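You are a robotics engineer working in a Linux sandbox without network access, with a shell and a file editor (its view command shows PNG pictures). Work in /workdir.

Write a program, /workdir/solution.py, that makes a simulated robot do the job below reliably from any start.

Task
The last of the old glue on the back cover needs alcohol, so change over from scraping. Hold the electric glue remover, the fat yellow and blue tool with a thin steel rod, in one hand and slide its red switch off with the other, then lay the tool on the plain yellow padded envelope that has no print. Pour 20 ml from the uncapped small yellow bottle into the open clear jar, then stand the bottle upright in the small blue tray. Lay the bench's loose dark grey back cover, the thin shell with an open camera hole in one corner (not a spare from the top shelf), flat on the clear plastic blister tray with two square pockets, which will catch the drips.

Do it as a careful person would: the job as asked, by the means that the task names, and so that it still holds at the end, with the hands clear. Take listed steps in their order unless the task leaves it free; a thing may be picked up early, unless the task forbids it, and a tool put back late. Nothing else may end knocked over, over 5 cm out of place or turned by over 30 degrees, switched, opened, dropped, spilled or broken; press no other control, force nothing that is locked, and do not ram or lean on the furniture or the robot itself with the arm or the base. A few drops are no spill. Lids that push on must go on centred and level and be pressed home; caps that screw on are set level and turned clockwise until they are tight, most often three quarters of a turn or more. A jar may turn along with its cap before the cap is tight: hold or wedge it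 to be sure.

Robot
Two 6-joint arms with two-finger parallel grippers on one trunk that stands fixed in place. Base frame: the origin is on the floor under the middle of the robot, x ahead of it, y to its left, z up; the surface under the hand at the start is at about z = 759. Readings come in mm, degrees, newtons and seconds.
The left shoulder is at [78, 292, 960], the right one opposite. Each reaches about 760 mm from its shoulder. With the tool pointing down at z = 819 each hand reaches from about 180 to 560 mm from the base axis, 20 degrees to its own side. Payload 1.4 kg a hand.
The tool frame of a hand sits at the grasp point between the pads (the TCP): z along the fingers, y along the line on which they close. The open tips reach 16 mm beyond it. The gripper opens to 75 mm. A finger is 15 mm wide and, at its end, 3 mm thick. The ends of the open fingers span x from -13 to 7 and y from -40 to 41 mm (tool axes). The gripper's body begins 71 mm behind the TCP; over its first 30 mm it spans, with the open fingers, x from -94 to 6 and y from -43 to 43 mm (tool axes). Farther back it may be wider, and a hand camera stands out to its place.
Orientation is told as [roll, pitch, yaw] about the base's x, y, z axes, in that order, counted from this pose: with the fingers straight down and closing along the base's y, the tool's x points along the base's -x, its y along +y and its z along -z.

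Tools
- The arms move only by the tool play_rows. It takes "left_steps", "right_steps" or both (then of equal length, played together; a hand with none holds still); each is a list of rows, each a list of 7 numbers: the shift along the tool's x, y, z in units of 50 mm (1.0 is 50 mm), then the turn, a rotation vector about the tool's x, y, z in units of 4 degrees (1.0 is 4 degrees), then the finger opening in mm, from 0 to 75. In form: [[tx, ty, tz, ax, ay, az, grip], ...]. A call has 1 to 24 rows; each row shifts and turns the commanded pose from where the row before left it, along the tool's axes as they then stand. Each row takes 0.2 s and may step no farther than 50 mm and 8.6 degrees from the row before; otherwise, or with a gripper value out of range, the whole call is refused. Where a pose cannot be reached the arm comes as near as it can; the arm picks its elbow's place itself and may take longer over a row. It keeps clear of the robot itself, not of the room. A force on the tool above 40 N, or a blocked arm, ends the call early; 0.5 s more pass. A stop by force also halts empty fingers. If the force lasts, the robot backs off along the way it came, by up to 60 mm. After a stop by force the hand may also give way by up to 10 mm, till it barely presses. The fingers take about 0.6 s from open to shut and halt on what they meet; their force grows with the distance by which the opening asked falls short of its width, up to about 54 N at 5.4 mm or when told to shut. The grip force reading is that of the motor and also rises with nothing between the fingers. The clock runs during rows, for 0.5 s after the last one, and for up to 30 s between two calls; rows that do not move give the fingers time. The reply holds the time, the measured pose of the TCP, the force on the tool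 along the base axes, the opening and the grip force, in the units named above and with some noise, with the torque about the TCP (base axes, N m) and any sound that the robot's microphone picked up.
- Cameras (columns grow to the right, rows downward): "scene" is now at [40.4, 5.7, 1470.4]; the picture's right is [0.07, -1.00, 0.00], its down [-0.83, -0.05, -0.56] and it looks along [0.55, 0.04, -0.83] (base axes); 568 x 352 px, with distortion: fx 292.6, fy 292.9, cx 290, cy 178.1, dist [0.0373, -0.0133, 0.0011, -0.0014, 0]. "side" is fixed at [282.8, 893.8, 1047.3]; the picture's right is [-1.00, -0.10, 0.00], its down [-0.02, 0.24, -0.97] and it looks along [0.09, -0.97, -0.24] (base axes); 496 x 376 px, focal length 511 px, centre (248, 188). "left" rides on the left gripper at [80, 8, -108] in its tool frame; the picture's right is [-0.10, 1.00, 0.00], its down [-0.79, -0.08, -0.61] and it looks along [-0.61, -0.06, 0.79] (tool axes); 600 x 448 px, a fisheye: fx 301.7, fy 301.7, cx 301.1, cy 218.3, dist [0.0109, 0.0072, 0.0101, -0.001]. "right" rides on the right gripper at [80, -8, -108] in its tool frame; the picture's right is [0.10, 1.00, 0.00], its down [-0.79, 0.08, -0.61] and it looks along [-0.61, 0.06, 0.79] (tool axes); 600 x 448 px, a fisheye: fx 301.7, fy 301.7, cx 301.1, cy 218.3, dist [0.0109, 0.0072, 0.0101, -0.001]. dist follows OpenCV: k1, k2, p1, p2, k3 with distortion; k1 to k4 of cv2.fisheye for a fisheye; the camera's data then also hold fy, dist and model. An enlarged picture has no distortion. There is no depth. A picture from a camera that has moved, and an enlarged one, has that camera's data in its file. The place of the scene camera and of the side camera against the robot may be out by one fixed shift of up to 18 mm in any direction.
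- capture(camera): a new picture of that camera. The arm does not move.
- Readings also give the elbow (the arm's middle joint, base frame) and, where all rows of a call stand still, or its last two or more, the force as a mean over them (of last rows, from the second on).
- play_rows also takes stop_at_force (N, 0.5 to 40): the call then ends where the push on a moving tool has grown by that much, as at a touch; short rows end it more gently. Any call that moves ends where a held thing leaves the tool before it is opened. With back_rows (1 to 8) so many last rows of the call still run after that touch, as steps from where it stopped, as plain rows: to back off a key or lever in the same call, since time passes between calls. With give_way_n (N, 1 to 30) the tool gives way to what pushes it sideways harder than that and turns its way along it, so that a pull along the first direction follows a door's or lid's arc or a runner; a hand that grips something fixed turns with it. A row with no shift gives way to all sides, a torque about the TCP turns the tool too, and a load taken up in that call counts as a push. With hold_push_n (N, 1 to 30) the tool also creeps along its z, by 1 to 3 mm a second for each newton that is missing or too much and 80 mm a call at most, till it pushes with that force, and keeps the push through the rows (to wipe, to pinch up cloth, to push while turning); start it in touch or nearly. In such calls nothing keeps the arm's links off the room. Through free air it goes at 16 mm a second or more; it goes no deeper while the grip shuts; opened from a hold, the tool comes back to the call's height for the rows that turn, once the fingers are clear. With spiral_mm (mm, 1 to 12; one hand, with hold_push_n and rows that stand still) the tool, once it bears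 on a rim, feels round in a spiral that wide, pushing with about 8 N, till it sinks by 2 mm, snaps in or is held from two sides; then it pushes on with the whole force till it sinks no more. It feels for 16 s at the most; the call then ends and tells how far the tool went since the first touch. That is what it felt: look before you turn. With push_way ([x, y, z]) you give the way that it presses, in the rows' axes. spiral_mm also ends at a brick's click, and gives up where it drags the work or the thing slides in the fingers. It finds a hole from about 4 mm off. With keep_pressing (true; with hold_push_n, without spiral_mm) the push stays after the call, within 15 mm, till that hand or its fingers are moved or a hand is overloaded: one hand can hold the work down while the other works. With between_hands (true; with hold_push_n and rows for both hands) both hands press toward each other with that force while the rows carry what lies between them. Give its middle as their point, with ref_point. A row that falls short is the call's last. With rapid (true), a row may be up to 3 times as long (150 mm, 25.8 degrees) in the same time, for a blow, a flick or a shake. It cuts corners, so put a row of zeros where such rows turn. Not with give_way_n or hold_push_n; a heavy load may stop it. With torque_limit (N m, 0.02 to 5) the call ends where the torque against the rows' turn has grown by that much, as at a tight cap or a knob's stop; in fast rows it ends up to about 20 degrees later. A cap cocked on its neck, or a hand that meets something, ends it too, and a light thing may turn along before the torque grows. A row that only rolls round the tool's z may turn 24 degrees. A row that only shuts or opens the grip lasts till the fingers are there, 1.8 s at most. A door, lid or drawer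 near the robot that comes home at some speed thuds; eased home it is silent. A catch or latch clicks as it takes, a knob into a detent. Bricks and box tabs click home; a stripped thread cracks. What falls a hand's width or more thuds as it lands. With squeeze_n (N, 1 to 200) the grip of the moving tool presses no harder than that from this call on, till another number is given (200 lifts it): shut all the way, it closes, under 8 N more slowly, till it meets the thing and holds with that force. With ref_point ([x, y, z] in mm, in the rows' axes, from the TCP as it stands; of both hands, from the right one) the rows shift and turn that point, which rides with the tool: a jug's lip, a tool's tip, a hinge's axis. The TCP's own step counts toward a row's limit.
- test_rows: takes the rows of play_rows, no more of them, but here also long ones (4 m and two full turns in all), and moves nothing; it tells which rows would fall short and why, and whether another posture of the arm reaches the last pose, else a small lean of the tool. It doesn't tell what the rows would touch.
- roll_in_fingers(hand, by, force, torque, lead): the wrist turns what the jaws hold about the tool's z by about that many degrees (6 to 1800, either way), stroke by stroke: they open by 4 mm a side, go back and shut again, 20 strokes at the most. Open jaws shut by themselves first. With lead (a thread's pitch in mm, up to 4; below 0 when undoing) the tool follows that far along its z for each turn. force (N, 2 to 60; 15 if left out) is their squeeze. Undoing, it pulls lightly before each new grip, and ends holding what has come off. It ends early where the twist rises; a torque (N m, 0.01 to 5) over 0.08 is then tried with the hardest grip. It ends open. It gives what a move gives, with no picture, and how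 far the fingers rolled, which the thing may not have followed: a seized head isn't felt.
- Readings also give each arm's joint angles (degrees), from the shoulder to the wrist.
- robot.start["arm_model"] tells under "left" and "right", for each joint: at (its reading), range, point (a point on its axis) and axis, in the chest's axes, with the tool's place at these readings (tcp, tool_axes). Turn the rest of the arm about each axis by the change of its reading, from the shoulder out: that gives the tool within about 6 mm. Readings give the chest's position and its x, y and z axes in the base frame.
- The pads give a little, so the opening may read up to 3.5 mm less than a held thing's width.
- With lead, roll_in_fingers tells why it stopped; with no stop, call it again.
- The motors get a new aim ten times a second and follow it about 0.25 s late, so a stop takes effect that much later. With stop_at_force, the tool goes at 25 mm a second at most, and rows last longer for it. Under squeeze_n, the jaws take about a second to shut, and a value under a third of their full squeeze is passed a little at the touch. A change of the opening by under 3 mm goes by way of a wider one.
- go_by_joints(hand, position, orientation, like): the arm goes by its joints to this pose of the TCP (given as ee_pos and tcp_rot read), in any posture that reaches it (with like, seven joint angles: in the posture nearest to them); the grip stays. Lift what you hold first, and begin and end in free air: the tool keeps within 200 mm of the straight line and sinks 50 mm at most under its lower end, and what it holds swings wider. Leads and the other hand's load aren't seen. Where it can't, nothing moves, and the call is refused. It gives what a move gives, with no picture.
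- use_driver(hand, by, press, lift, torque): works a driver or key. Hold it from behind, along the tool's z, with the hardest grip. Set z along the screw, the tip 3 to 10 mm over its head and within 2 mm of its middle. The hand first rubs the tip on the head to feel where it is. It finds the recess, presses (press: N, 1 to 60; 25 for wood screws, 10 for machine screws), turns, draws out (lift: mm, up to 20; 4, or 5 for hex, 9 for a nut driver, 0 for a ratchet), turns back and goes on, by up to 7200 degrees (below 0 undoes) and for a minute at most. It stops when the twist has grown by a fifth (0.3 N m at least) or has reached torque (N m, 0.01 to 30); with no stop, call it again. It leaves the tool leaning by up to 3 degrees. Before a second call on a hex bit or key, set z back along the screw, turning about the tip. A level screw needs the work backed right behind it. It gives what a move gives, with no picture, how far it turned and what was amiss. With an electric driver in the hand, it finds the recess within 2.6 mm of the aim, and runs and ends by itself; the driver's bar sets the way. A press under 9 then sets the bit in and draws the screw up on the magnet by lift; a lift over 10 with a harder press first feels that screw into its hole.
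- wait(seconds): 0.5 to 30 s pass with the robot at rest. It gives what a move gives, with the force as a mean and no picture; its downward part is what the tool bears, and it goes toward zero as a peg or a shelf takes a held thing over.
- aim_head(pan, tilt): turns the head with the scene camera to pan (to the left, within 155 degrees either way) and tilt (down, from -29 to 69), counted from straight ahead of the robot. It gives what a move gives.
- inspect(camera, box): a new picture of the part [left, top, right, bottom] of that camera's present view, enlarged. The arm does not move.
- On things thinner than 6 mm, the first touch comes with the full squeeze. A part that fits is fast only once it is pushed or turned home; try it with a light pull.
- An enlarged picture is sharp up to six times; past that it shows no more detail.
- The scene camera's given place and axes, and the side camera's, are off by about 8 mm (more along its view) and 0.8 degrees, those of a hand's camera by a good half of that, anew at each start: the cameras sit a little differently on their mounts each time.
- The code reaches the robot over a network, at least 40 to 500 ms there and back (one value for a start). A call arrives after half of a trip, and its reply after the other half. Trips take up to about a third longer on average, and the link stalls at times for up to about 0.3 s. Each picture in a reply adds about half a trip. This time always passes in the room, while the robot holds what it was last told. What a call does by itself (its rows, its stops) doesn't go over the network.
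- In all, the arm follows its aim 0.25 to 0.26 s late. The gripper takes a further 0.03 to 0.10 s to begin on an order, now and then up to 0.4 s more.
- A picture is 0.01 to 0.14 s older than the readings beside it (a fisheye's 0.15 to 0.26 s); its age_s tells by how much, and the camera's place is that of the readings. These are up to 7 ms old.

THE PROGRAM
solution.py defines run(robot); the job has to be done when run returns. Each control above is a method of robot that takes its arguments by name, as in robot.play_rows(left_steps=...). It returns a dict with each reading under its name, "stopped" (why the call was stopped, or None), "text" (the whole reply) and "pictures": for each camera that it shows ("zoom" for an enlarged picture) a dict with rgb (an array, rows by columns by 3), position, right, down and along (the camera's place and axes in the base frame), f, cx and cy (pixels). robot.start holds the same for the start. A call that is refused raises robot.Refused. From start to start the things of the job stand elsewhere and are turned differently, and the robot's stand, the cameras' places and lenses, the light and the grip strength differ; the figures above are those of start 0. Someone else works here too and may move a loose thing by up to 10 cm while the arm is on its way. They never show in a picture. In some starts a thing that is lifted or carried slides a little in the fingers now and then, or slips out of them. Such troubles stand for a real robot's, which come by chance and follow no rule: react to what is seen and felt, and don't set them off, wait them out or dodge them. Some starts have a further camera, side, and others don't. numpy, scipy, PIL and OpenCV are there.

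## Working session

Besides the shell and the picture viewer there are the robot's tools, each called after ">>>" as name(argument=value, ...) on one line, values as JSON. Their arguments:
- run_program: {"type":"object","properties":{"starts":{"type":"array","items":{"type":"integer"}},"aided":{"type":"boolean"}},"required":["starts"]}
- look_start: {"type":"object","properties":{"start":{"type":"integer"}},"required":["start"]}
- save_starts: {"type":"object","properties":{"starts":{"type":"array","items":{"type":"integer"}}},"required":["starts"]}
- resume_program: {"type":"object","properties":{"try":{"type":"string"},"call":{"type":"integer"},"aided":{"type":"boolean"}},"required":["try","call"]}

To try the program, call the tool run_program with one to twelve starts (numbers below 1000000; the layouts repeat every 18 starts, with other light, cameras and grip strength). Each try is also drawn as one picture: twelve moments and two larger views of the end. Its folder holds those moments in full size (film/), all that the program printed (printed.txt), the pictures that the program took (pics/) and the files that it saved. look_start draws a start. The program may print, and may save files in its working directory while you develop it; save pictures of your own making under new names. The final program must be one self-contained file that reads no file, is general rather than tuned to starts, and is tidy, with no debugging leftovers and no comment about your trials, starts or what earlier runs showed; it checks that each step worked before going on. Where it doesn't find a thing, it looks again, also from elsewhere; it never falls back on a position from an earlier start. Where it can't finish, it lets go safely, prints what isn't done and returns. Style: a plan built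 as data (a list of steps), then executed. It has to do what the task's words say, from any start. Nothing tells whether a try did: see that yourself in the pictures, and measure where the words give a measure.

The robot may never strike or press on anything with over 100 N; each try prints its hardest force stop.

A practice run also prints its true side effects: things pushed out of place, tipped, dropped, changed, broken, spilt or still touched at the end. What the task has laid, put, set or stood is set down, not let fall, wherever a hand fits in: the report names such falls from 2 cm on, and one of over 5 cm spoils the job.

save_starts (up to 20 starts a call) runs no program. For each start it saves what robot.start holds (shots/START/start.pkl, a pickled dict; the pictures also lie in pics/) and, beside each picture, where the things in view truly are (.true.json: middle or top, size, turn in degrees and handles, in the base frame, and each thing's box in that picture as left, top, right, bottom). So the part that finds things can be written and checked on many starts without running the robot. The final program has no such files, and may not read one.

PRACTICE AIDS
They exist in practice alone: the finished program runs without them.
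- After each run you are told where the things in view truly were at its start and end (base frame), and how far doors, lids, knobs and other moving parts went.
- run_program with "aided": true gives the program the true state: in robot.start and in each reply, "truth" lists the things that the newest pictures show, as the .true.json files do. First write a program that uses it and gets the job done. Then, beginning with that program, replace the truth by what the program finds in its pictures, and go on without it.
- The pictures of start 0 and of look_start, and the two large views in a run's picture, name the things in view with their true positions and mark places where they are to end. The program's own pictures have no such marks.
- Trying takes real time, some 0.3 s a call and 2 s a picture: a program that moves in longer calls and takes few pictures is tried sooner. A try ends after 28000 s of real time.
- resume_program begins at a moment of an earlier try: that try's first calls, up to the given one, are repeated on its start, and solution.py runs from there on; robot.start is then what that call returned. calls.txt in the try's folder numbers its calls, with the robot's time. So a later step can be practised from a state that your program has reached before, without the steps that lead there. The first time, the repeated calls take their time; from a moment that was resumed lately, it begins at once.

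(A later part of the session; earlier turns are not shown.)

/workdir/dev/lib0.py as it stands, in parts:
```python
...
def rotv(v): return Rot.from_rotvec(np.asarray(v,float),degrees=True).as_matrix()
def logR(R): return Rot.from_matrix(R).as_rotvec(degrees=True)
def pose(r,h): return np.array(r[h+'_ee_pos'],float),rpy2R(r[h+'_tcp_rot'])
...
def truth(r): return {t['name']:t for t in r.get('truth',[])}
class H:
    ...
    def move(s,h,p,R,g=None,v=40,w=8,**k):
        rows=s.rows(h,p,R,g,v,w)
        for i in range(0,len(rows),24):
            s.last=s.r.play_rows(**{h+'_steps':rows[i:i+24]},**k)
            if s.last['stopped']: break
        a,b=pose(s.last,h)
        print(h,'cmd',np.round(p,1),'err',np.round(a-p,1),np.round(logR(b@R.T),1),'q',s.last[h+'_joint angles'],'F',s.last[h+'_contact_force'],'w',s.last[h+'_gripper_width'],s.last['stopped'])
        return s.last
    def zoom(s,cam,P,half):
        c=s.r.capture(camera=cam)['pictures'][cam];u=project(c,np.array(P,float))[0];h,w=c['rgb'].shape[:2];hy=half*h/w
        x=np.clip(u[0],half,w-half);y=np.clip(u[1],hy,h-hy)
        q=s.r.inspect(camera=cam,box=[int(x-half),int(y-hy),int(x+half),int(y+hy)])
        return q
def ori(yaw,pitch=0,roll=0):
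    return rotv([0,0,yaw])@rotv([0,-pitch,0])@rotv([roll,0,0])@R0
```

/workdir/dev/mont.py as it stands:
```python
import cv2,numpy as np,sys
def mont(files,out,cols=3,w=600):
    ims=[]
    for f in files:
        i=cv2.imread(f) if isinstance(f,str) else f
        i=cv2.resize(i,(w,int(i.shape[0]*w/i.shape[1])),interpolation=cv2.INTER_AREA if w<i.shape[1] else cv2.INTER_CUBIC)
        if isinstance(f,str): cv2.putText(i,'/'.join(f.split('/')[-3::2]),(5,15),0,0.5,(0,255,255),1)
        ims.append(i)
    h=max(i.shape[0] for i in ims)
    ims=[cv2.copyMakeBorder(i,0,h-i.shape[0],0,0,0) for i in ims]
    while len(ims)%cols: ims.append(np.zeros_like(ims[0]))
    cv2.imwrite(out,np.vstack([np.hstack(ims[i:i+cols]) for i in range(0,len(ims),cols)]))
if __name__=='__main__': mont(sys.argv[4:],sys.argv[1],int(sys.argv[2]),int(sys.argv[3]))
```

```bash
cd /workdir/dev; cat >> lib0.py <<'E'
class Arm:
    def __init__(s,m,chest):
        i=[0,1,3,4,5,6];s.at=np.array(m['at'])[i];s.lim=np.array(m['range'])[i];s.pt=np.array(m['point'])[i]+chest
        s.ax=np.array(m['axis'])[i];s.ax/=np.linalg.norm(s.ax,axis=1)[:,None]
        s.tcp=np.array(m['tcp'])+chest;u,_,v=np.linalg.svd(np.array(m['tool_axes']).T);s.R=u@v
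        s.K=[np.array([[0,-a[2],a[1]],[a[2],0,-a[0]],[-a[1],a[0],0]]) for a in s.ax]
    def fk(s,q):
        R=np.eye(3);t=np.zeros(3);P=[];A=[]
        for k,d in enumerate(np.radians(q-s.at)):
            P.append(R@s.pt[k]+t);A.append(R@s.ax[k])
            Q=np.eye(3)+np.sin(d)*s.K[k]+(1-np.cos(d))*s.K[k]@s.K[k]
            t=t+R@(s.pt[k]-Q@s.pt[k]);R=R@Q
        return R@s.tcp+t,R@s.R,np.array(P),np.array(A)
    def ik(s,p,R,q):
        q=np.array(q,float)
        for _ in range(40):
            a,B,P,A=s.fk(q);e=np.r_[p-a,200*np.radians(logR(R@B.T))]
            if np.linalg.norm(e)<.1:break
            J=np.vstack([np.cross(A,a-P).T,200*A.T]);d=np.degrees(np.linalg.solve(J.T@J+25*np.eye(6),J.T@e))
            q=np.clip(q+d*min(1,20/abs(d).max()),s.lim[:,0],s.lim[:,1])
        return q,np.linalg.norm(e)
E
cat > t.py <<'E'
from lib0 import *
np.set_printoptions(suppress=True,precision=2,linewidth=200)
for s in range(18):
    st=pickle.load(open(f'../shots/{s}/start.pkl','rb'))
    for h in ('left','right'):
        p,R=pose(st,h);c=st['pictures'][h]
        A=Arm(st['arm_model'][h],np.array(st['chest position']))
        a,B,P,X=A.fk(np.array([0,0,90,0,90,0.]))
        if s<5: print(s,h,R.T@(c['position']-p),R.T@c['along'],R.T@c['right'],'fk',a,P.ravel())
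print(B,X)
ims=[]
for s in range(18):
    st=pickle.load(open(f'../shots/{s}/start.pkl','rb'))
    ims.append(st['pictures']['right']['rgb'][150:300,170:440,::-1].copy())
from mont import mont
mont(ims,'/tmp/a.png',4,405)
E
python3 t.py
cat > p2.py <<'E'
def run(robot):
    h=H(robot);T=truth(robot.start)
    h.move('left',[380,200,1000],ori(-90,50))
    h.move('right',[380,-120,1000],ori(0))
    for y in (0,45,90,-45,-90):
        h.move('right',[380,-60,1000],ori(y),g=75 if y!=45 else 0)
        h.zoom('left',[380,-60,1050],90)
    h.move('right',[380,-120,1000],ori(0),g=0)
    h.zoom('right',pose(h.last,'right')[0],60)
    h.move('right',[380,-120,1000],ori(0),g=75)
    h.move('right',[380,-120,1000],ori(0),g=75)
    h.zoom('right',pose(h.last,'right')[0],100)
    b=np.array(T['yellow needle bottle']['centre'])
    h.move('right',[b[0]+80,b[1]+8,900],ori(0),g=75)
    h.zoom('right',b+[0,0,40],60)
    h.move('left',[380,300,1000],ori(0,0))
    for i in range(3):
        for j in range(2):
            robot.inspect(camera='scene',box=[110+i*120,130+j*70,110+i*120+140,130+j*70+87])
E
cat lib0.py p2.py > ../solution.py
```

```text
0 left [  80.14    7.28 -107.81] [-0.61 -0.06  0.79] [-0.1  1.   0. ] fk [ 565.17  299.72 1239.89] [  59.9   299.8   919.     79.9   299.73  959.9    79.91  299.77 1223.92  324.87  299.78 1283.89  398.9   299.72 1323.42  434.18  299.75 1283.93]
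0 right [  80.12   -8.56 -108.12] [-0.61  0.06  0.79] [0.1 1.  0. ] fk [ 565.2  -300.2  1239.97] [  59.9  -300.2   919.     79.9  -300.2   959.9    79.86 -300.17 1223.94  324.87 -300.2  1283.93  398.93 -300.19 1323.43  434.17 -300.27 1283.89]
1 left [  80.05    8.48 -107.92] [-0.61 -0.06  0.79] [-0.1  1.  -0. ] fk [ 565.45  300.12 1240.  ] [  60.1   300.1   919.1    80.1   300.1   960.     80.15  300.08 1223.99  325.12  300.08 1284.01  399.09  300.08 1323.5   434.42  300.13 1284.01]
1 right [  80.22   -7.76 -108.45] [-0.61  0.06  0.79] [ 0.1  1.  -0. ] fk [ 565.42 -299.84 1240.  ] [  60.1  -299.9   919.1    80.1  -299.92  960.     80.06 -299.86 1223.99  325.12 -299.88 1284.04  399.11 -299.92 1323.49  434.43 -299.92 1284.02]
2 left [  79.31    8.3  -107.82] [-0.61 -0.06  0.79] [-0.1  1.  -0. ] fk [ 565.24  300.   1239.96] [  60.    300.    919.1    80.    299.98  960.     79.96  299.99 1223.98  324.99  299.9  1283.98  398.93  299.96 1323.51  434.29  299.97 1284.04]
2 right [  79.82   -7.14 -108.21] [-0.61  0.06  0.79] [0.1 1.  0. ] fk [ 565.25 -299.99 1240.01] [  60.   -300.    919.1    80.   -299.93  960.     79.99 -300.02 1223.99  324.98 -300.   1283.97  398.93 -299.96 1323.48  434.28 -300.03 1284.03]
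3 left [  79.4     7.39 -107.99] [-0.61 -0.06  0.79] [-0.1  1.  -0. ] fk [ 565.42  300.05 1239.78] [  60.1   300.1   919.     80.14  300.07  959.9    80.09  300.03 1223.89  325.12  300.03 1283.86  399.08  300.12 1323.29  434.42  300.14 1283.88]
3 right [  79.52   -8.23 -108.2 ] [-0.61  0.06  0.79] [0.1 1.  0. ] fk [ 565.38 -299.89 1239.85] [  60.1  -299.9   919.     80.1  -299.84  959.9    80.09 -299.88 1223.94  325.08 -299.87 1283.89  399.07 -299.95 1323.42  434.38 -299.96 1283.94]
4 left [  79.47    7.41 -107.79] [-0.61 -0.06  0.79] [-0.1  1.  -0. ] fk [ 565.18  300.1  1240.04] [  59.9   300.1   919.1    79.88  300.08  960.     79.93  300.12 1223.98  324.87  300.05 1284.    398.86  300.06 1323.52  434.17  300.12 1284.04]
4 right [  79.62   -8.21 -108.14] [-0.61  0.06  0.79] [0.1 1.  0. ] fk [ 565.22 -299.95 1240.03] [  59.9  -299.9   919.1    79.9  -299.87  960.     79.89 -299.9  1223.95  324.89 -299.89 1284.02  398.89 -299.94 1323.49  434.19 -299.91 1283.97]
[[-0.  0.  1.]
 [ 0.  1. -0.]
 [-1.  0. -0.]] [[ 0.  0.  1.]
 [-0.  1.  0.]
 [-0.  1.  0.]
 [-0.  1.  0.]
 [-0. -0. -1.]
 [ 1.  0. -0.]]
```

>>> run_program(starts=[5], aided=true)

```text
start 5: the program ran to its end; ended at 33 s after 34 calls; force stops 0; side effects: none; picture: runs/004_start5/film.png
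truly, at the start (base frame, mm): electric glue remover middle [533.0, 179.0, 772.0], turned -38.0 degrees; glue remover switch middle [532.0, 179.0, 787.0], slid to 6.0 (shut 0.0, open 6.0); wide padded envelope middle [410.0, 338.0, 761.0], turned -59.0 degrees; yellow needle bottle middle [325.0, -120.0, 806.0], turned -22.0 degrees; alcohol jar middle [389.0, -3.0, 791.0], turned 6.0 degrees; screw tray middle [281.0, 7.0, 765.0], turned 104.0 degrees; phone back cover middle [256.0, -235.0, 760.0], turned 169.0 degrees; two-pocket blister tray middle [400.0, -277.0, 761.0], turned 168.0 degrees; charging cable middle [535.0, -351.0, 762.0]; replacement screen middle [608.0, -207.0, 761.0], turned -29.0 degrees; clamping rubber band middle [645.0, -295.0, 766.0]; rubber-banded phone middle [645.0, -295.0, 766.0], turned -24.0 degrees; charging board middle [602.0, -95.0, 761.0], turned -94.0 degrees; charging plug middle [546.0, -49.0, 767.0], turned -9.0 degrees; needle cap middle [450.0, 450.0, 783.0], turned -90.0 degrees; glue tube cap middle [680.0, -430.0, 773.0], turned -90.0 degrees
truly, at the end (base frame, mm): electric glue remover middle [533.0, 179.0, 772.0], turned -38.0 degrees; glue remover switch middle [532.0, 179.0, 787.0], slid to 6.0 (shut 0.0, open 6.0); wide padded envelope middle [410.0, 338.0, 761.0], turned -59.0 degrees; yellow needle bottle middle [325.0, -120.0, 806.0], turned -22.0 degrees; alcohol jar middle [389.0, -3.0, 791.0], turned 6.0 degrees; screw tray middle [281.0, 7.0, 765.0], turned 104.0 degrees; phone back cover middle [256.0, -235.0, 760.0], turned 169.0 degrees; two-pocket blister tray middle [400.0, -277.0, 761.0], turned 168.0 degrees; charging plug middle [546.0, -49.0, 767.0], turned -9.0 degrees; replacement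 screen middle [608.0, -207.0, 761.0], turned -29.0 degrees; charging board middle [602.0, -95.0, 761.0], turned -94.0 degrees; charging cable middle [535.0, -351.0, 762.0]; needle cap middle [450.0, 450.0, 783.0], turned -90.0 degrees; SIM tray middle [641.0, -66.0, 763.0], turned -103.0 degrees; clamping rubber band middle [645.0, -295.0, 766.0]; red silicone mat top [638.0, 25.0, 762.0], turned -90.0 degrees
truly, parts that move: glue remover switch slides from 0 (shut) to 6 (open) mm: 6 at the start, 6 to 6 on the way, 6 at the end; screwdriver swivel turns from 0 (shut) to 360 (open) degrees: 0 at the start, 0 to 0 on the way, 0 at the end; glue remover rod turns from 0 (shut) to 360 (open) degrees: 66937 at the start, 66937 to 188041 on the way, 188041 at the end; charging port slides from 0 (shut) to 0 (open) mm: 0 at the start, 0 to 0 on the way, 0 at the end
left cmd [ 380  200 1000] err [-2.5  2.4  0.4] [0.5 0.1 0.6] q [-0.1, 9.5, 0.0, 95.3, 74.6, 40.5, -89.1] F [-3.2, -0.4, -1.4] w 75.0 None
right cmd [ 380 -120 1000] err [ 5.   1.9 -2.2] [ 1.3 -2.1  0.4] q [26.2, 30.6, 0.0, 61.3, 85.7, 89.8, 25.8] F [-8.5, -4.4, -5.0] w 75.2 None
right cmd [ 380  -60 1000] err [  5.  -57.9  -2.1] [ 1.3 -2.2  0.5] q [26.2, 30.6, 0.0, 61.3, 85.7, 89.8, 25.8] F [-5.1, -2.2, -3.3] w 75.2 None
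right cmd [ 380  -60 1000] err [  6.4 -57.7  -4.1] [ 1.5 -2.3 -0.5] q [30.8, 31.7, 0.0, 59.8, 85.7, 90.0, -13.6] F [-1.2, -1.8, -2.3] w 0.0 None
right cmd [ 380  -60 1000] err [  0.  -60.4  -6.2] [-0.1  0.1 -0.5] q [34.9, 27.6, 0.0, 67.0, 85.5, 90.0, -54.5] F [6.2, 3.6, 2.8] w 75.2 None
right cmd [ 380  -60 1000] err [ -0.6 -58.6  -6.1] [-0.1  0.1  0.5] q [23.2, 25.3, 0.0, 70.4, 84.5, 90.0, 67.8] F [3.2, 2.5, 0.4] w 75.2 None
right cmd [ 380  -60 1000] err [ -0.8 -59.8  -5.3] [-0.2  0.3  0.4] q [23.1, 17.1, 0.0, 81.5, 81.7, 90.0, 112.7] F [5.3, 0.9, 2.1] w 75.2 None
right cmd [ 380 -120 1000] err [ -2.2 -59.9  -1.5] [ 0.1 -0.6 -0.1] q [18.4, 24.4, 0.0, 70.5, 84.4, 90.1, 18.5] F [-1.1, 0.3, 0.9] w 0.1 None
right cmd [ 380 -120 1000] err [ -2.3 -59.7  -1.5] [ 0.1 -0.4 -0.1] q [18.4, 24.7, 0.0, 70.2, 84.7, 90.1, 18.6] F [-4.9, -1.1, -1.7] w 75.2 None
right cmd [ 380 -120 1000] err [ -2.3 -59.7  -1.5] [ 0.1 -0.4 -0.1] q [18.4, 24.7, 0.0, 70.2, 84.7, 90.1, 18.6] F [-3.5, -0.6, -2.2] w 75.2 None
right cmd [ 405. -112.  900.] err [  0.6 -57.2   2.3] [ 0.4 -1.2 -0.1] q [18.5, 31.3, 0.0, 82.2, 65.3, 90.1, 18.6] F [0.6, 0.5, 1.3] w 75.2 None
left cmd [ 380  300 1000] err [-1.9 -0.9  1.1] [-0.4 -0.4 -0.5] q [0.0, 20.1, 0.0, 76.0, 83.6, 89.5, -0.5] F [-7.9, -0.1, -3.7] w 75.0 None
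```

View /tmp/a.png

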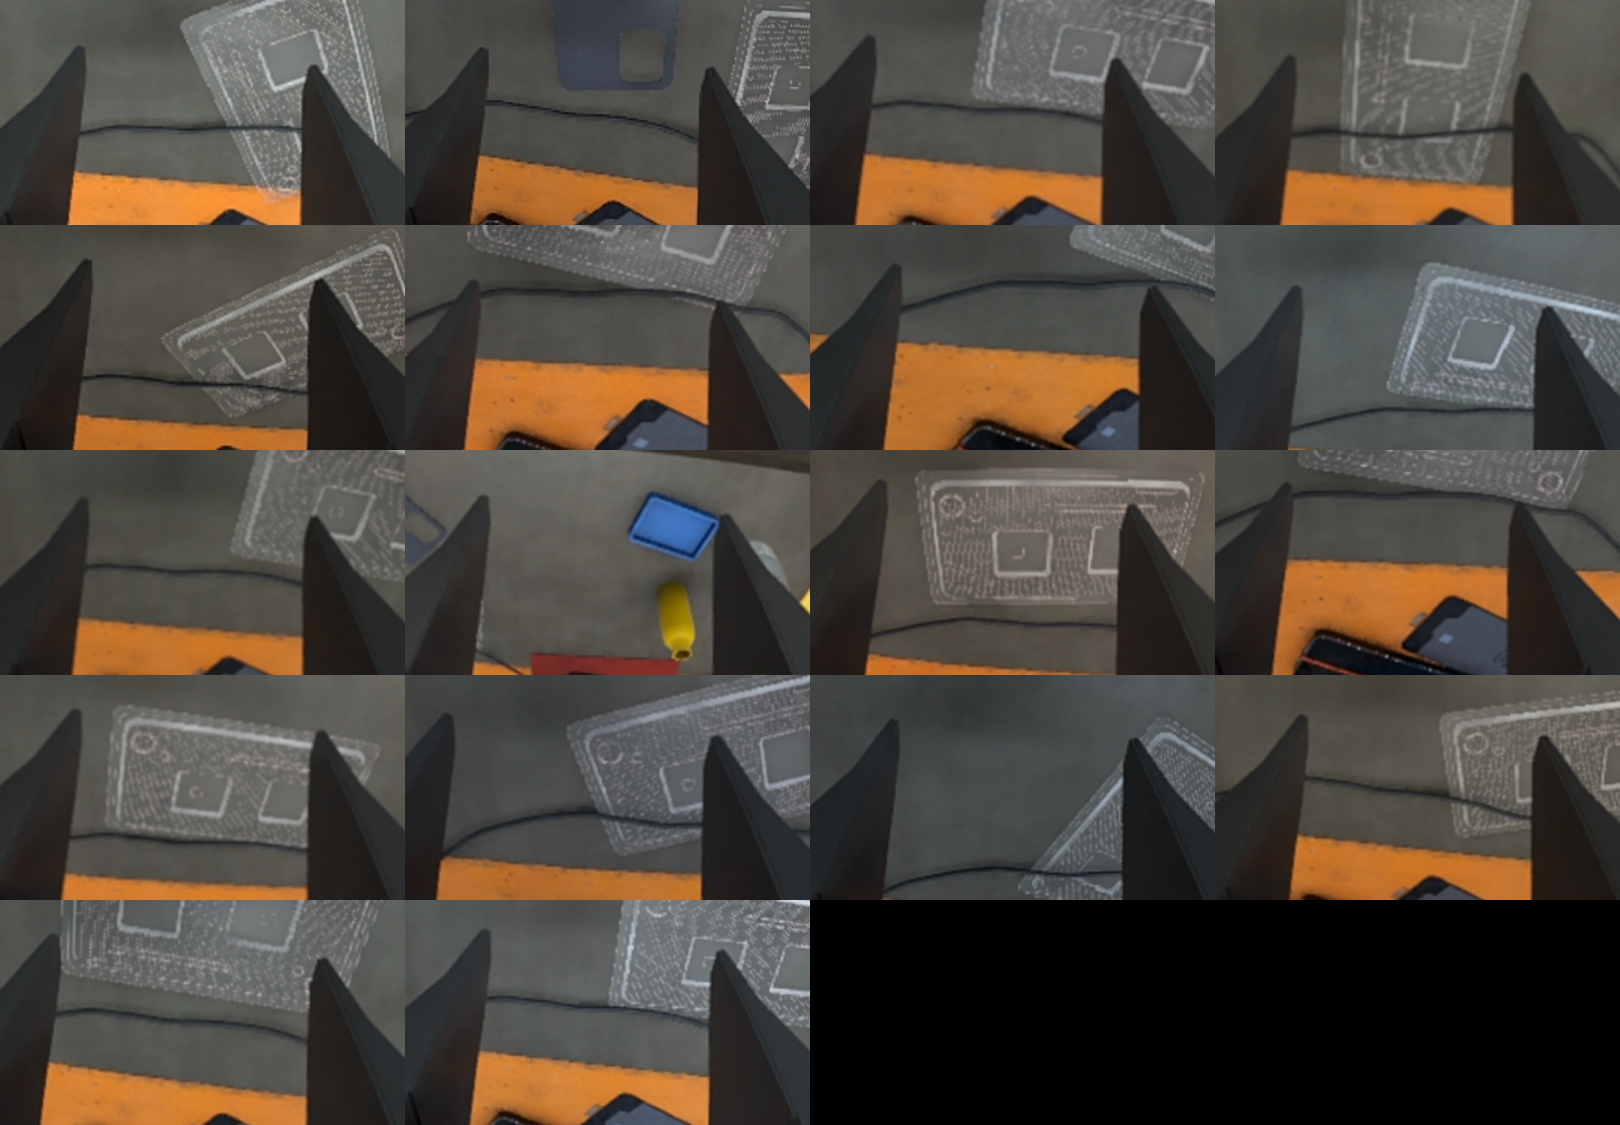

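```bash
cd /workdir; ls runs/004_start5/pics/*zoom*.png; cat runs/004_start5/calls.txt | head -20; python3 dev/mont.py /tmp/a.png 3 560 $(ls runs/004_start5/pics/*zoom*.png | head -8) runs/004_start5/film/05*
```

```text
runs/004_start5/pics/006_zoom.png
runs/004_start5/pics/009_zoom.png
runs/004_start5/pics/013_zoom.png
runs/004_start5/pics/016_zoom.png
runs/004_start5/pics/020_zoom.png
runs/004_start5/pics/024_zoom.png
runs/004_start5/pics/028_zoom.png
runs/004_start5/pics/031_zoom.png
runs/004_start5/pics/034_zoom.png
runs/004_start5/pics/035_zoom.png
runs/004_start5/pics/036_zoom.png
runs/004_start5/pics/037_zoom.png
runs/004_start5/pics/038_zoom.png
runs/004_start5/pics/039_zoom.png
1 3.3 s play_rows
2 5.2 s play_rows
3 6.1 s play_rows
4 6.5 s capture
5 6.8 s inspect
6 8.9 s play_rows
7 9.1 s capture
8 9.4 s inspect
9 11.4 s play_rows
10 11.6 s capture
11 11.9 s inspect
12 16.1 s play_rows
13 16.3 s capture
14 16.6 s inspect
15 18.7 s play_rows
16 18.9 s capture
17 19.1 s inspect
18 22.4 s play_rows
19 22.6 s capture
20 22.9 s inspect
```

View /tmp/a.png

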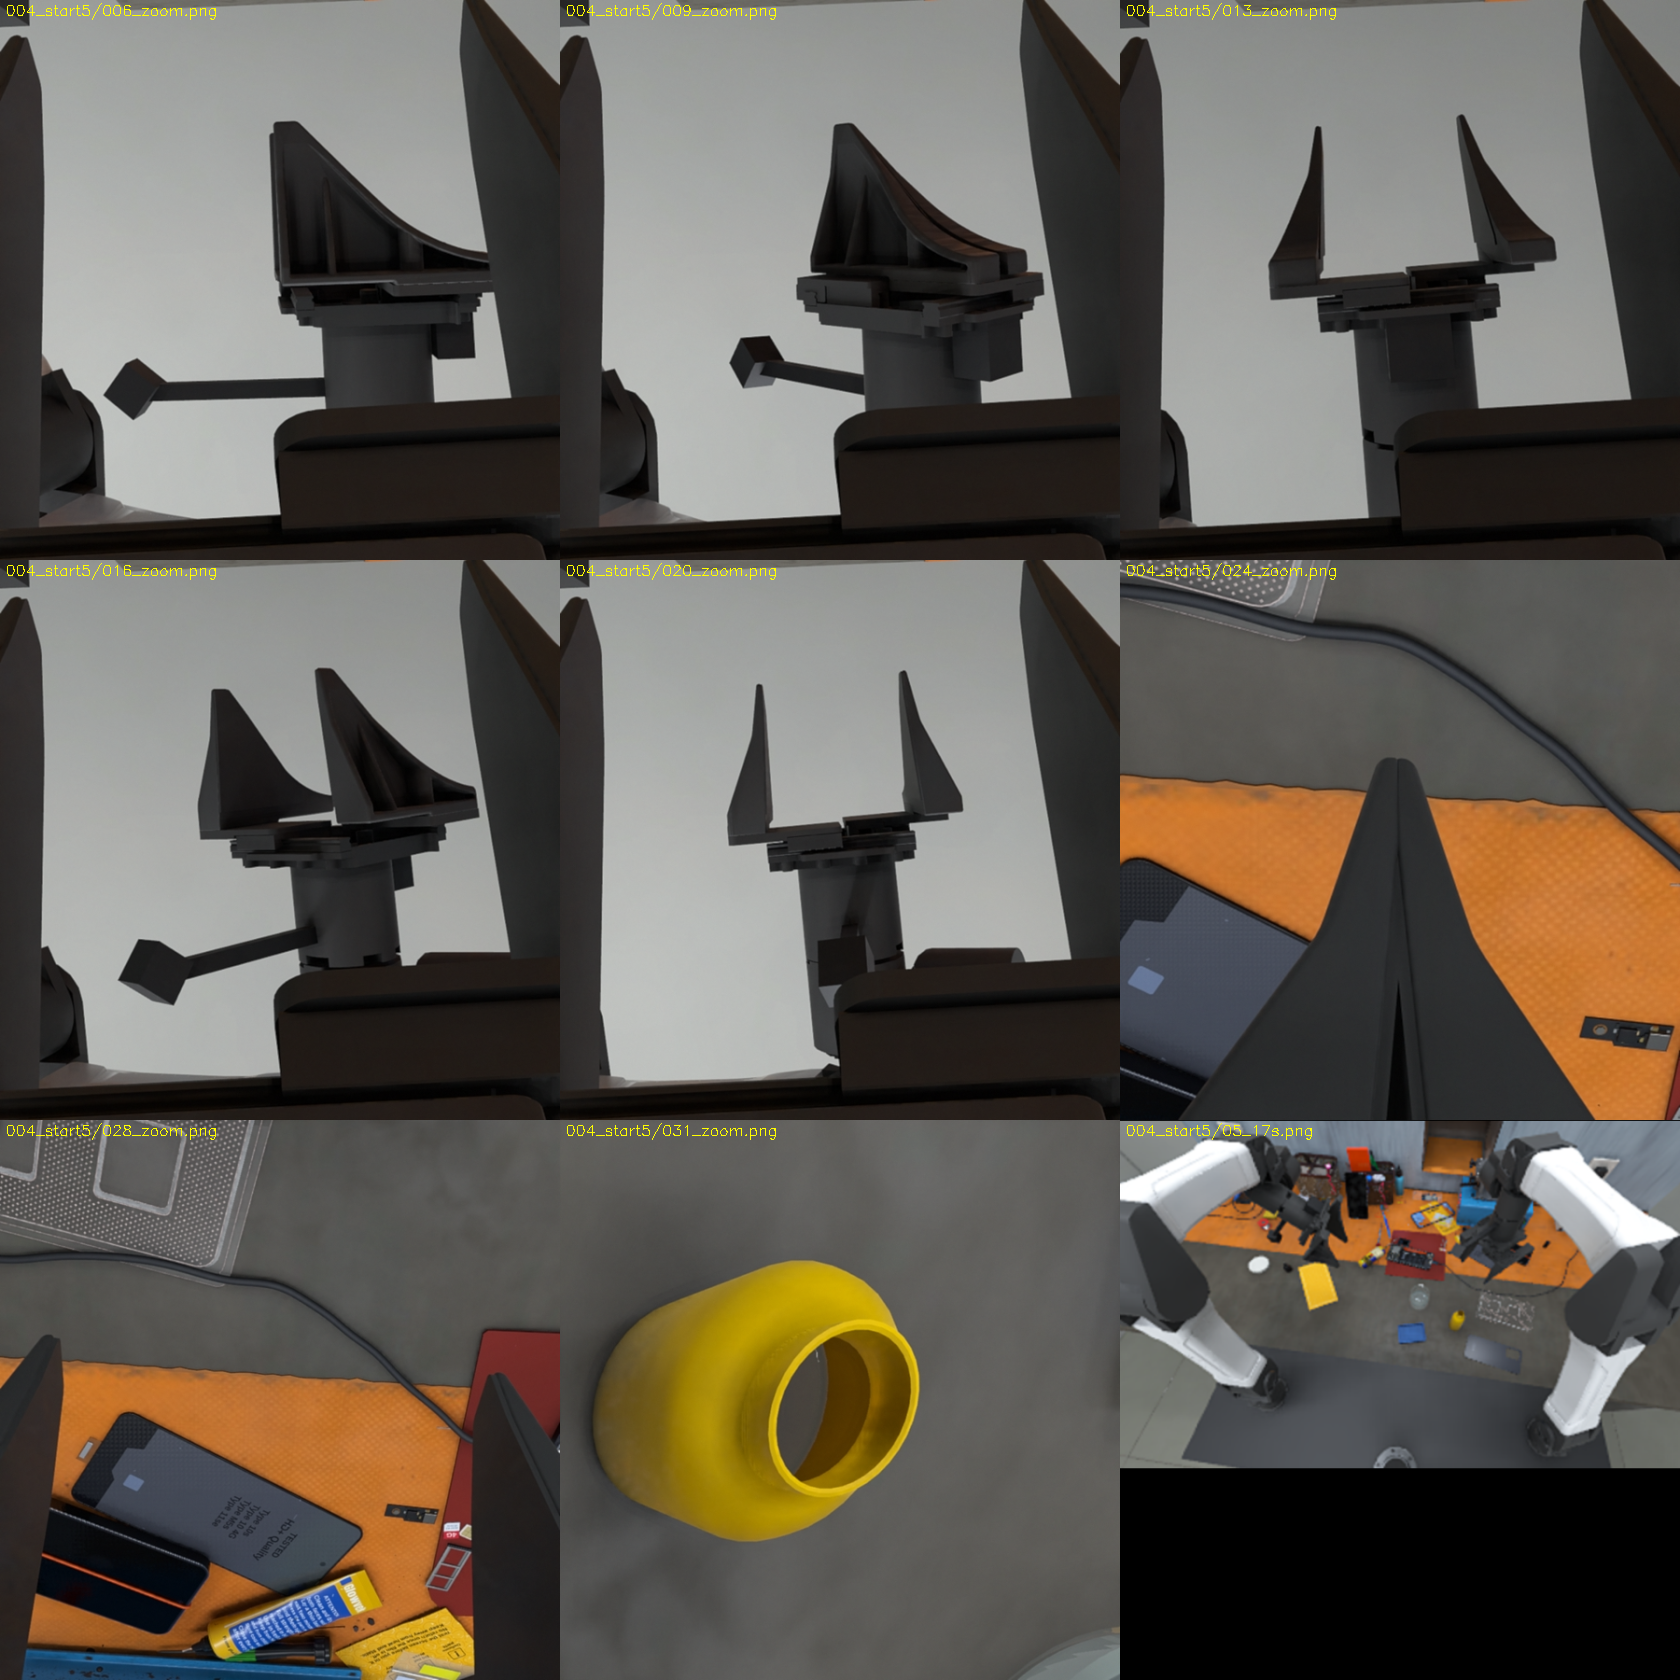

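```bash
cd /workdir/dev; cat > t.py <<'E'
from lib0 import *
import glob
np.set_printoptions(suppress=True,precision=0,linewidth=200)
st=pickle.load(open(f'../shots/0/start.pkl','rb'))
A={h:Arm(st['arm_model'][h],np.array(st['chest position'])) for h in('left','right')}
for a in A.values(): a.lim=a.lim+[4,-4]
def ok(h,p,R):
    a=A[h];j1=np.degrees(np.arctan2(p[1]-a.pt[0][1],p[0]-60))*a.ax[0][2]
    q,e=a.ik(np.array(p,float),R,[j1,25,95,55,90,0]);return e<1,q
for c in[(683,78),(633,229),(533,179)]:
    for pit in (15,20,25,30,35,40):
        for dz in(0,70):
            print(c,pit,dz,*ok('left',[c[0]-24,c[1]+18,772+dz],ori(-38,pit)),end='   ')
        print()
def TT(s):
    T={}
    for f in glob.glob(f'../shots/{s}/pics/*.true.json'):
        for t in json.load(open(f))['things']: T[t['name']]=t
    return T
ys=range(-180,180,10)
for s in range(18):
    T=TT(s)
    for h in A:
        b=T['yellow needle bottle']['centre'];j=np.array(T['alcohol jar']['centre']);t=T['screw tray']['centre']
        g=''.join('#' if all(ok(h,[b[0],b[1],z],ori(y,-45))[0] for z in(812,900)) else '.' for y in ys)
        pl=''.join('#' if all(ok(h,[t[0],t[1],z],ori(y,-45))[0] for z in(812,880)) else '.' for y in ys)
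        def pr(y,th):
            R=ori(y,-45+th);lip=np.array([j[0],j[1],840+max(0,70-th)]);return ok(h,lip-R@[40,0,-24],R)[0]
        po=''.join('#' if all(pr(y,th) for th in(0,50,95)) else '.' for y in ys)
        print(f'{s:2d} {h:5s}',g,po,pl)
E
time python3 t.py
```

```text
(683, 78) 15 0 False [ 19.  79.  26.  59.  85. -19.]   (683, 78) 15 70 False [ 19.  72.  26.  66.  85. -18.]   
(683, 78) 20 0 False [ 18.  79.  26.  55.  83. -18.]   (683, 78) 20 70 False [ 18.  72.  26.  62.  83. -18.]   
(683, 78) 25 0 False [ 18.  79.  26.  50.  82. -18.]   (683, 78) 25 70 False [ 18.  72.  26.  57.  82. -18.]   
(683, 78) 30 0 False [ 17.  79.  26.  46.  80. -18.]   (683, 78) 30 70 False [ 17.  72.  26.  53.  80. -18.]   
(683, 78) 35 0 False [ 17.  87.  12.  48.  78. -18.]   (683, 78) 35 70 False [ 17.  73.  26.  48.  78. -18.]   
(683, 78) 40 0 True [ 16.  73.  43.  26.  76. -17.]   (683, 78) 40 70 True [ 16.  69.  34.  39.  76. -17.]   
(633, 229) 15 0 False [  5.  85.  12.  71.  82. -32.]   (633, 229) 15 70 False [  5.  70.  26.  71.  82. -32.]   
(633, 229) 20 0 True [  5.  70.  43.  51.  79. -32.]   (633, 229) 20 70 True [  5.  69.  28.  66.  79. -32.]   
(633, 229) 25 0 True [  4.  64.  56.  40.  76. -32.]   (633, 229) 25 70 True [  4.  60.  47.  52.  76. -32.]   
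(633, 229) 30 0 True [  3.  59.  65.  30.  73. -31.]   (633, 229) 30 70 True [  3.  54.  59.  42.  73. -31.]   
(633, 229) 35 0 True [  2.  56.  73.  21.  70. -31.]   (633, 229) 35 70 True [  2.  50.  68.  32.  70. -31.]   
(633, 229) 40 0 True [  1.  54.  80.  12.  67. -30.]   (633, 229) 40 70 True [  1.  47.  76.  23.  67. -30.]   
(533, 179) 15 0 True [ 13.  49.  82.  35.  84. -24.]   (533, 179) 15 70 True [ 13.  43.  76.  47.  84. -24.]   
(533, 179) 20 0 True [ 12.  45.  90.  27.  81. -25.]   (533, 179) 20 70 True [ 12.  39.  84.  39.  81. -25.]   
(533, 179) 25 0 True [ 11.  43.  96.  19.  79. -25.]   (533, 179) 25 70 True [ 11.  35.  91.  31.  79. -25.]   
(533, 179) 30 0 True [ 10.  40. 102.  10.  77. -24.]   (533, 179) 30 70 True [ 10.  32.  98.  23.  77. -24.]   
(533, 179) 35 0 True [  9.  38. 108.   2.  74. -24.]   (533, 179) 35 70 True [  9.  29. 104.  15.  74. -24.]   
(533, 179) 40 0 True [  8.  37. 113.  -7.  71. -24.]   (533, 179) 40 70 True [  8.  27. 110.   7.  71. -24.]   
 0 left  ...##....................##......... ......#..................#.......... ..#######..............######.......
 0 right ..........##....................##.. .................................... ............##.....................#
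 1 left  ..###...................###......... ......##................##.......... ####..................###...........
 1 right ..........###...................###. .................................... .........######..............#######
 2 left  .###...................###.......... .....#..................#........... ######...............######.........
 2 right .........#####................#####. .................................... #..........#####................####
 3 left  .#.......................#.......... ......###..............###.......... ..####.................####.........
 3 right ........#####................#####.. .................................... ..........####..................###.
 4 left  .###...................###.......... .................................... ..######...............#####........
 4 right .........#####................#####. .................................... ...........###....................##
 5 left  ###...................###........... ....#..................#............ ######...............#####..........
 5 right .........######..............######. .............#.................##... #..........#####................####
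 6 left  ..####..................####........ .......##...............##.......... .#########...........########.......
 6 right ...........##....................##. .................................... #............##....................#
 7 left  .#####.................####......... ..........................#......... ...######..............######.......
 7 right ...........###..................#### .................................... ............##.....................#
 8 left  ...####.................####........ .......###.............###.......... .#####................#####.........
 8 right ...........#......................#. .................................... ..........#####.................####
 9 left  ...#.....................##......... .....#..................#........... ..###..................####.........
 9 right .........##.....................##.. .................................... ..........####.................####.
10 left  ..###...................###......... .................................... ...######...............######......
10 right ..........###...................###. .................................... ............#.......................
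11 left  .#####.................####......... .....###..............###........... #####................#####..........
11 right ..........####..................#### .................................... #..........######..............#####
12 left  .##.....................##.......... ......#..................#.......... ..#####................#####........
12 right .........####.................####.. .................................... ...........###...................###
13 left  ..###..................####......... ......#..................#.......... .#########..........#########.......
13 right ..........####..................###. .................................... #............##....................#
14 left  ...####..................####....... ........#........................... ..####.................####.........
14 right ...........#......................#. .................................... ..........####..................###.
15 left  ..##....................##.......... .....#.................#............ .###..................####..........
15 right .........####..................####. .............#..................#... .........######...............######
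16 left  ..###...................###......... ......##................##.......... #####................#####..........
16 right ..........###...................###. .................................... #.........######...............#####
17 left  .###...................###.......... .....##.................#........... ###..................####...........
17 right .........#####.................####. .................................... #........########............#######
real	1m43.088s
user	1m42.170s
sys	0m0.328s
```

```bash
cd /workdir/dev; cat > t.py <<'E'
from lib0 import *
import glob
np.set_printoptions(suppress=True,precision=1,linewidth=250)
def joints(side,p,R):
    z=R[...,:,2];x=R[...,:,0]
    W=p-44*x-166.4*z
    d=W-[60,300*side,960];az=np.arctan2(d[...,1],d[...,0])
    e=np.stack([np.cos(az),np.sin(az),0*az],-1);n=np.stack([-np.sin(az),np.cos(az),0*az],-1)
    sw=np.arcsin(np.clip((z*n).sum(-1),-1,1));pit=np.arctan2((z*e).sum(-1),z[...,2])%(2*np.pi)
    link=np.sin(pit)[...,None]*e+np.cos(pit)[...,None]*[0,0,1]
    x0=np.cross(n,link)
    roll=np.arctan2((np.cross(x0,x)*z).sum(-1),(x0*x).sum(-1))
    V=W-74*link
    r=(d*e).sum(-1)-20-74*np.sin(pit);h=V[...,2]-960;D=np.hypot(r,h)
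    L1,L2=264,np.hypot(245,60)
    bend=np.arccos(np.clip((D*D-L1*L1-L2*L2)/(2*L1*L2),-1,1))
    q2=np.arctan2(r,h)-np.arctan2(L2*np.sin(bend),L1+L2*np.cos(bend));q4=bend+np.arctan2(60,245)
    q=np.degrees(np.stack([az,q2,q4,pit-q2-q4,sw,roll],-1))
    m=np.minimum.reduce([q[...,2]-30,175-q[...,2],86-abs(q[...,3]),80-abs(q[...,4]),116-abs(q[...,5])])
    return q,m,W,V
st=pickle.load(open(f'../shots/0/start.pkl','rb'))
for h,sd in(('left',1),('right',-1)): print(joints(sd,*pose(st,h))[0],st[h+'_joint angles'])
print(joints(1,np.array([401.8,130.9,864.6]),ori(-70,40.5))[0])
def hand(w):
    P=[]
    for s in(-1,1):
        for x,z,t in[(5,16,3),(-6,16,3),(-20,-3,6),(-35,-22,9),(-48,-35,16),(-60,-45,20),(-77,-52,25),(-94,-55,26),(6,-18,8),(6,-38,17),(6,-55,26)]:
            P+=[(x,s*w/2,z,0),(x,s*(w/2+t),z,0)]
        for x in(6,-19,-44,-69,-94): P+=[(x,s*43,-73,0),(x,s*43,-88,0),(x,0,-73,0)]
    P+=[(-44,0,z,30) for z in(-105,-135)]+[(-44,0,-166,45),(80,0,-108,24),(40,0,-112,8),(-84,0,-100,15)]
    return np.array(P,float)
def TT(s):
    T={}
    for f in glob.glob(f'../shots/{s}/pics/*.true.json'):
        for t in json.load(open(f))['things']: T[t['name']]=t
    return T
HP=hand(36)
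def clear(p,R,j,V):
    X=p[...,None,:]+np.einsum('...ij,kj->...ki',R,HP[:,:3])
    dz=X[...,2]-823;dr=np.hypot(X[...,0]-j[0],X[...,1]-j[1])-30
    d=np.where((dz<0)&(dr<0),np.maximum(dz,dr),np.hypot(np.maximum(dz,0),np.maximum(dr,0)))
    return np.minimum((np.minimum(d,X[...,2]-780)-HP[:,3]).min(-1),V[...,2]-50-780)
ys=np.arange(-180,180,5)
for phi in(-45,-55,45):
  for sig in(0,20,40,60,90,135,180):
    out=[]
    for s in range(18):
        j=np.array(TT(s)['alcohol jar']['centre']);best=[]
        for sd in(1,-1):
            b=-99
            for sg in(sig,-sig):
                M=[];C=[]
                for th in(0,30,55,70,85,100):
                    Rl=rotv([0,0,sg])@rotv([0,th*np.sign(phi),0])@rotv([0,0,-sg]);d=rotv([0,0,sg])@[np.sign(phi),0,0]
                    Rz=Rot.from_euler('z',ys,degrees=True).as_matrix()
                    R=Rz@Rl@ori(0,phi);lip=Rz@(Rl@(np.array([0,0,42])+10*d))
                    p=np.array([j[0],j[1],840+max(0,70-th)*1.3])-lip
                    q,m,W,V=joints(sd,p,R);M.append(m);C.append(clear(p,R,j,V))
                M=np.min(M,0);C=np.min(C,0);b=max(b,np.where(C>12,M,-99).max())
            best.append(int(b))
        out.append('%3d/%-3d'%tuple(best))
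    print(f'{phi:3d} {sig:3d}',' '.join(out))
E
time python3 t.py
```

```text
[-24.9   6.   86.2  87.5  -0.4 -24.7] [25.0, 5.9, 0.0, 86.2, 87.5, 89.6, 24.7]
[-0.3 26.7 93.3 59.8 -0.4 -0.3] [-0.3, 26.7, 0.0, 93.4, 59.7, 90.4, -0.3]
[-17.4  13.6 121.5  17.5 -31.1  44.9]
-45   0   3/-16   9/-16   5/-16  10/-16 -16/-16   6/5    10/-16   0/-16  12/-16   4/-16  -5/-16  12/-11   4/-16   2/-16   0/-16   7/1     9/-16   6/-16
-45  20 -99/-99 -99/-99 -99/-99 -99/-99 -99/-99 -99/-99 -99/-99 -99/-99 -99/-99 -99/-99 -99/-99 -99/-99 -99/-99 -99/-99 -99/-99 -99/-99 -99/-99 -99/-99
-45  40 -99/-99 -99/-99 -99/-99 -99/-99 -99/-99 -99/-99 -99/-99 -99/-99 -99/-99 -99/-99 -99/-99 -99/-99 -99/-99 -99/-99 -99/-99 -99/-99 -99/-99 -99/-99
-45  60 -99/-99 -99/-99 -99/-99 -99/-99 -99/-99 -99/-99 -99/-99 -99/-99 -99/-99 -99/-99 -99/-99 -99/-99 -99/-99 -99/-99 -99/-99 -99/-99 -99/-99 -99/-99
-45  90 -99/-99 -99/-99 -99/-99 -99/-99 -99/-99 -99/-99 -99/-99 -99/-99 -99/-99 -99/-99 -99/-99 -99/-99 -99/-99 -99/-99 -99/-99 -99/-99 -99/-99 -99/-99
-45 135 -99/-99 -99/-99 -99/-99 -99/-99 -99/-99 -99/-99 -99/-99 -99/-99 -99/-99 -99/-99 -99/-99 -99/-99 -99/-99 -99/-99 -99/-99 -99/-99 -99/-99 -99/-99
-45 180 -99/-99 -99/-99 -99/-99 -99/-99 -99/-99 -99/-99 -99/-99 -99/-99 -99/-99 -99/-99 -99/-99 -99/-99 -99/-99 -99/-99 -99/-99 -99/-99 -99/-99 -99/-99
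-55   0 -99/-99 -99/-99 -99/-99 -99/-99 -99/-99 -99/-99 -99/-99 -99/-99 -99/-99 -99/-99 -99/-99 -99/-99 -99/-99 -99/-99 -99/-99 -99/-99 -99/-99 -99/-99
-55  20 -99/-99 -99/-99 -99/-99 -99/-99 -99/-99 -99/-99 -99/-99 -99/-99 -99/-99 -99/-99 -99/-99 -99/-99 -99/-99 -99/-99 -99/-99 -99/-99 -99/-99 -99/-99
-55  40 -99/-99 -99/-99 -99/-99 -99/-99 -99/-99 -99/-99 -99/-99 -99/-99 -99/-99 -99/-99 -99/-99 -99/-99 -99/-99 -99/-99 -99/-99 -99/-99 -99/-99 -99/-99
-55  60 -99/-99 -99/-99 -99/-99 -99/-99 -99/-99 -99/-99 -99/-99 -99/-99 -99/-99 -99/-99 -99/-99 -99/-99 -99/-99 -99/-99 -99/-99 -99/-99 -99/-99 -99/-99
-55  90 -99/-99 -99/-99 -99/-99 -99/-99 -99/-99 -99/-99 -99/-99 -99/-99 -99/-99 -99/-99 -99/-99 -99/-99 -99/-99 -99/-99 -99/-99 -99/-99 -99/-99 -99/-99
-55 135 -99/-99 -99/-99 -99/-99 -99/-99 -99/-99 -99/-99 -99/-99 -99/-99 -99/-99 -99/-99 -99/-99 -99/-99 -99/-99 -99/-99 -99/-99 -99/-99 -99/-99 -99/-99
-55 180 -99/-99 -99/-99 -99/-99 -99/-99 -99/-99 -99/-99 -99/-99 -99/-99 -99/-99 -99/-99 -99/-99 -99/-99 -99/-99 -99/-99 -99/-99 -99/-99 -99/-99 -99/-99
 45   0 -99/-99 -99/-99 -99/-99 -99/-99 -99/-99 -99/-99 -99/-99 -99/-99 -99/-99 -99/-99 -99/-99 -99/-99 -99/-99 -99/-99 -99/-99 -99/-99 -99/-99 -99/-99
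 45  20 -99/-99 -99/-99 -99/-99 -99/-99 -99/-99 -99/-99 -99/-99 -99/-99 -99/-99 -99/-99 -99/-99 -99/-99 -99/-99 -99/-99 -99/-99 -99/-99 -99/-99 -99/-99
 45  40 -99/-99 -99/-99 -99/-99 -99/-99 -99/-99 -99/-99 -99/-99 -99/-99 -99/-99 -99/-99 -99/-99 -99/-99 -99/-99 -99/-99 -99/-99 -99/-99 -99/-99 -99/-99
 45  60 -99/-99 -99/-99 -99/-99 -99/-99 -99/-99 -99/-99 -99/-99 -99/-99 -99/-99 -99/-99 -99/-99 -99/-99 -99/-99 -99/-99 -99/-99 -99/-99 -99/-99 -99/-99
 45  90 -99/-99 -99/-99 -99/-99 -99/-99 -99/-99 -99/-99 -99/-99 -99/-99 -99/-99 -99/-99 -99/-99 -99/-99 -99/-99 -99/-99 -99/-99 -99/-99 -99/-99 -99/-99
 45 135 -99/-99 -99/-99 -99/-99 -99/-99 -99/-99 -99/-99 -99/-99 -99/-99 -99/-99 -99/-99 -99/-99 -99/-99 -99/-99 -99/-99 -99/-99 -99/-99 -99/-99 -99/-99
 45 180 -99/-99 -99/-99 -99/-99 -99/-99 -99/-99 -99/-99 -99/-99 -99/-99 -99/-99 -99/-99 -99/-99 -99/-99 -99/-99 -99/-99 -99/-99 -99/-99 -99/-99 -99/-99
real	0m30.862s
user	0m30.546s
sys	0m0.231s
```

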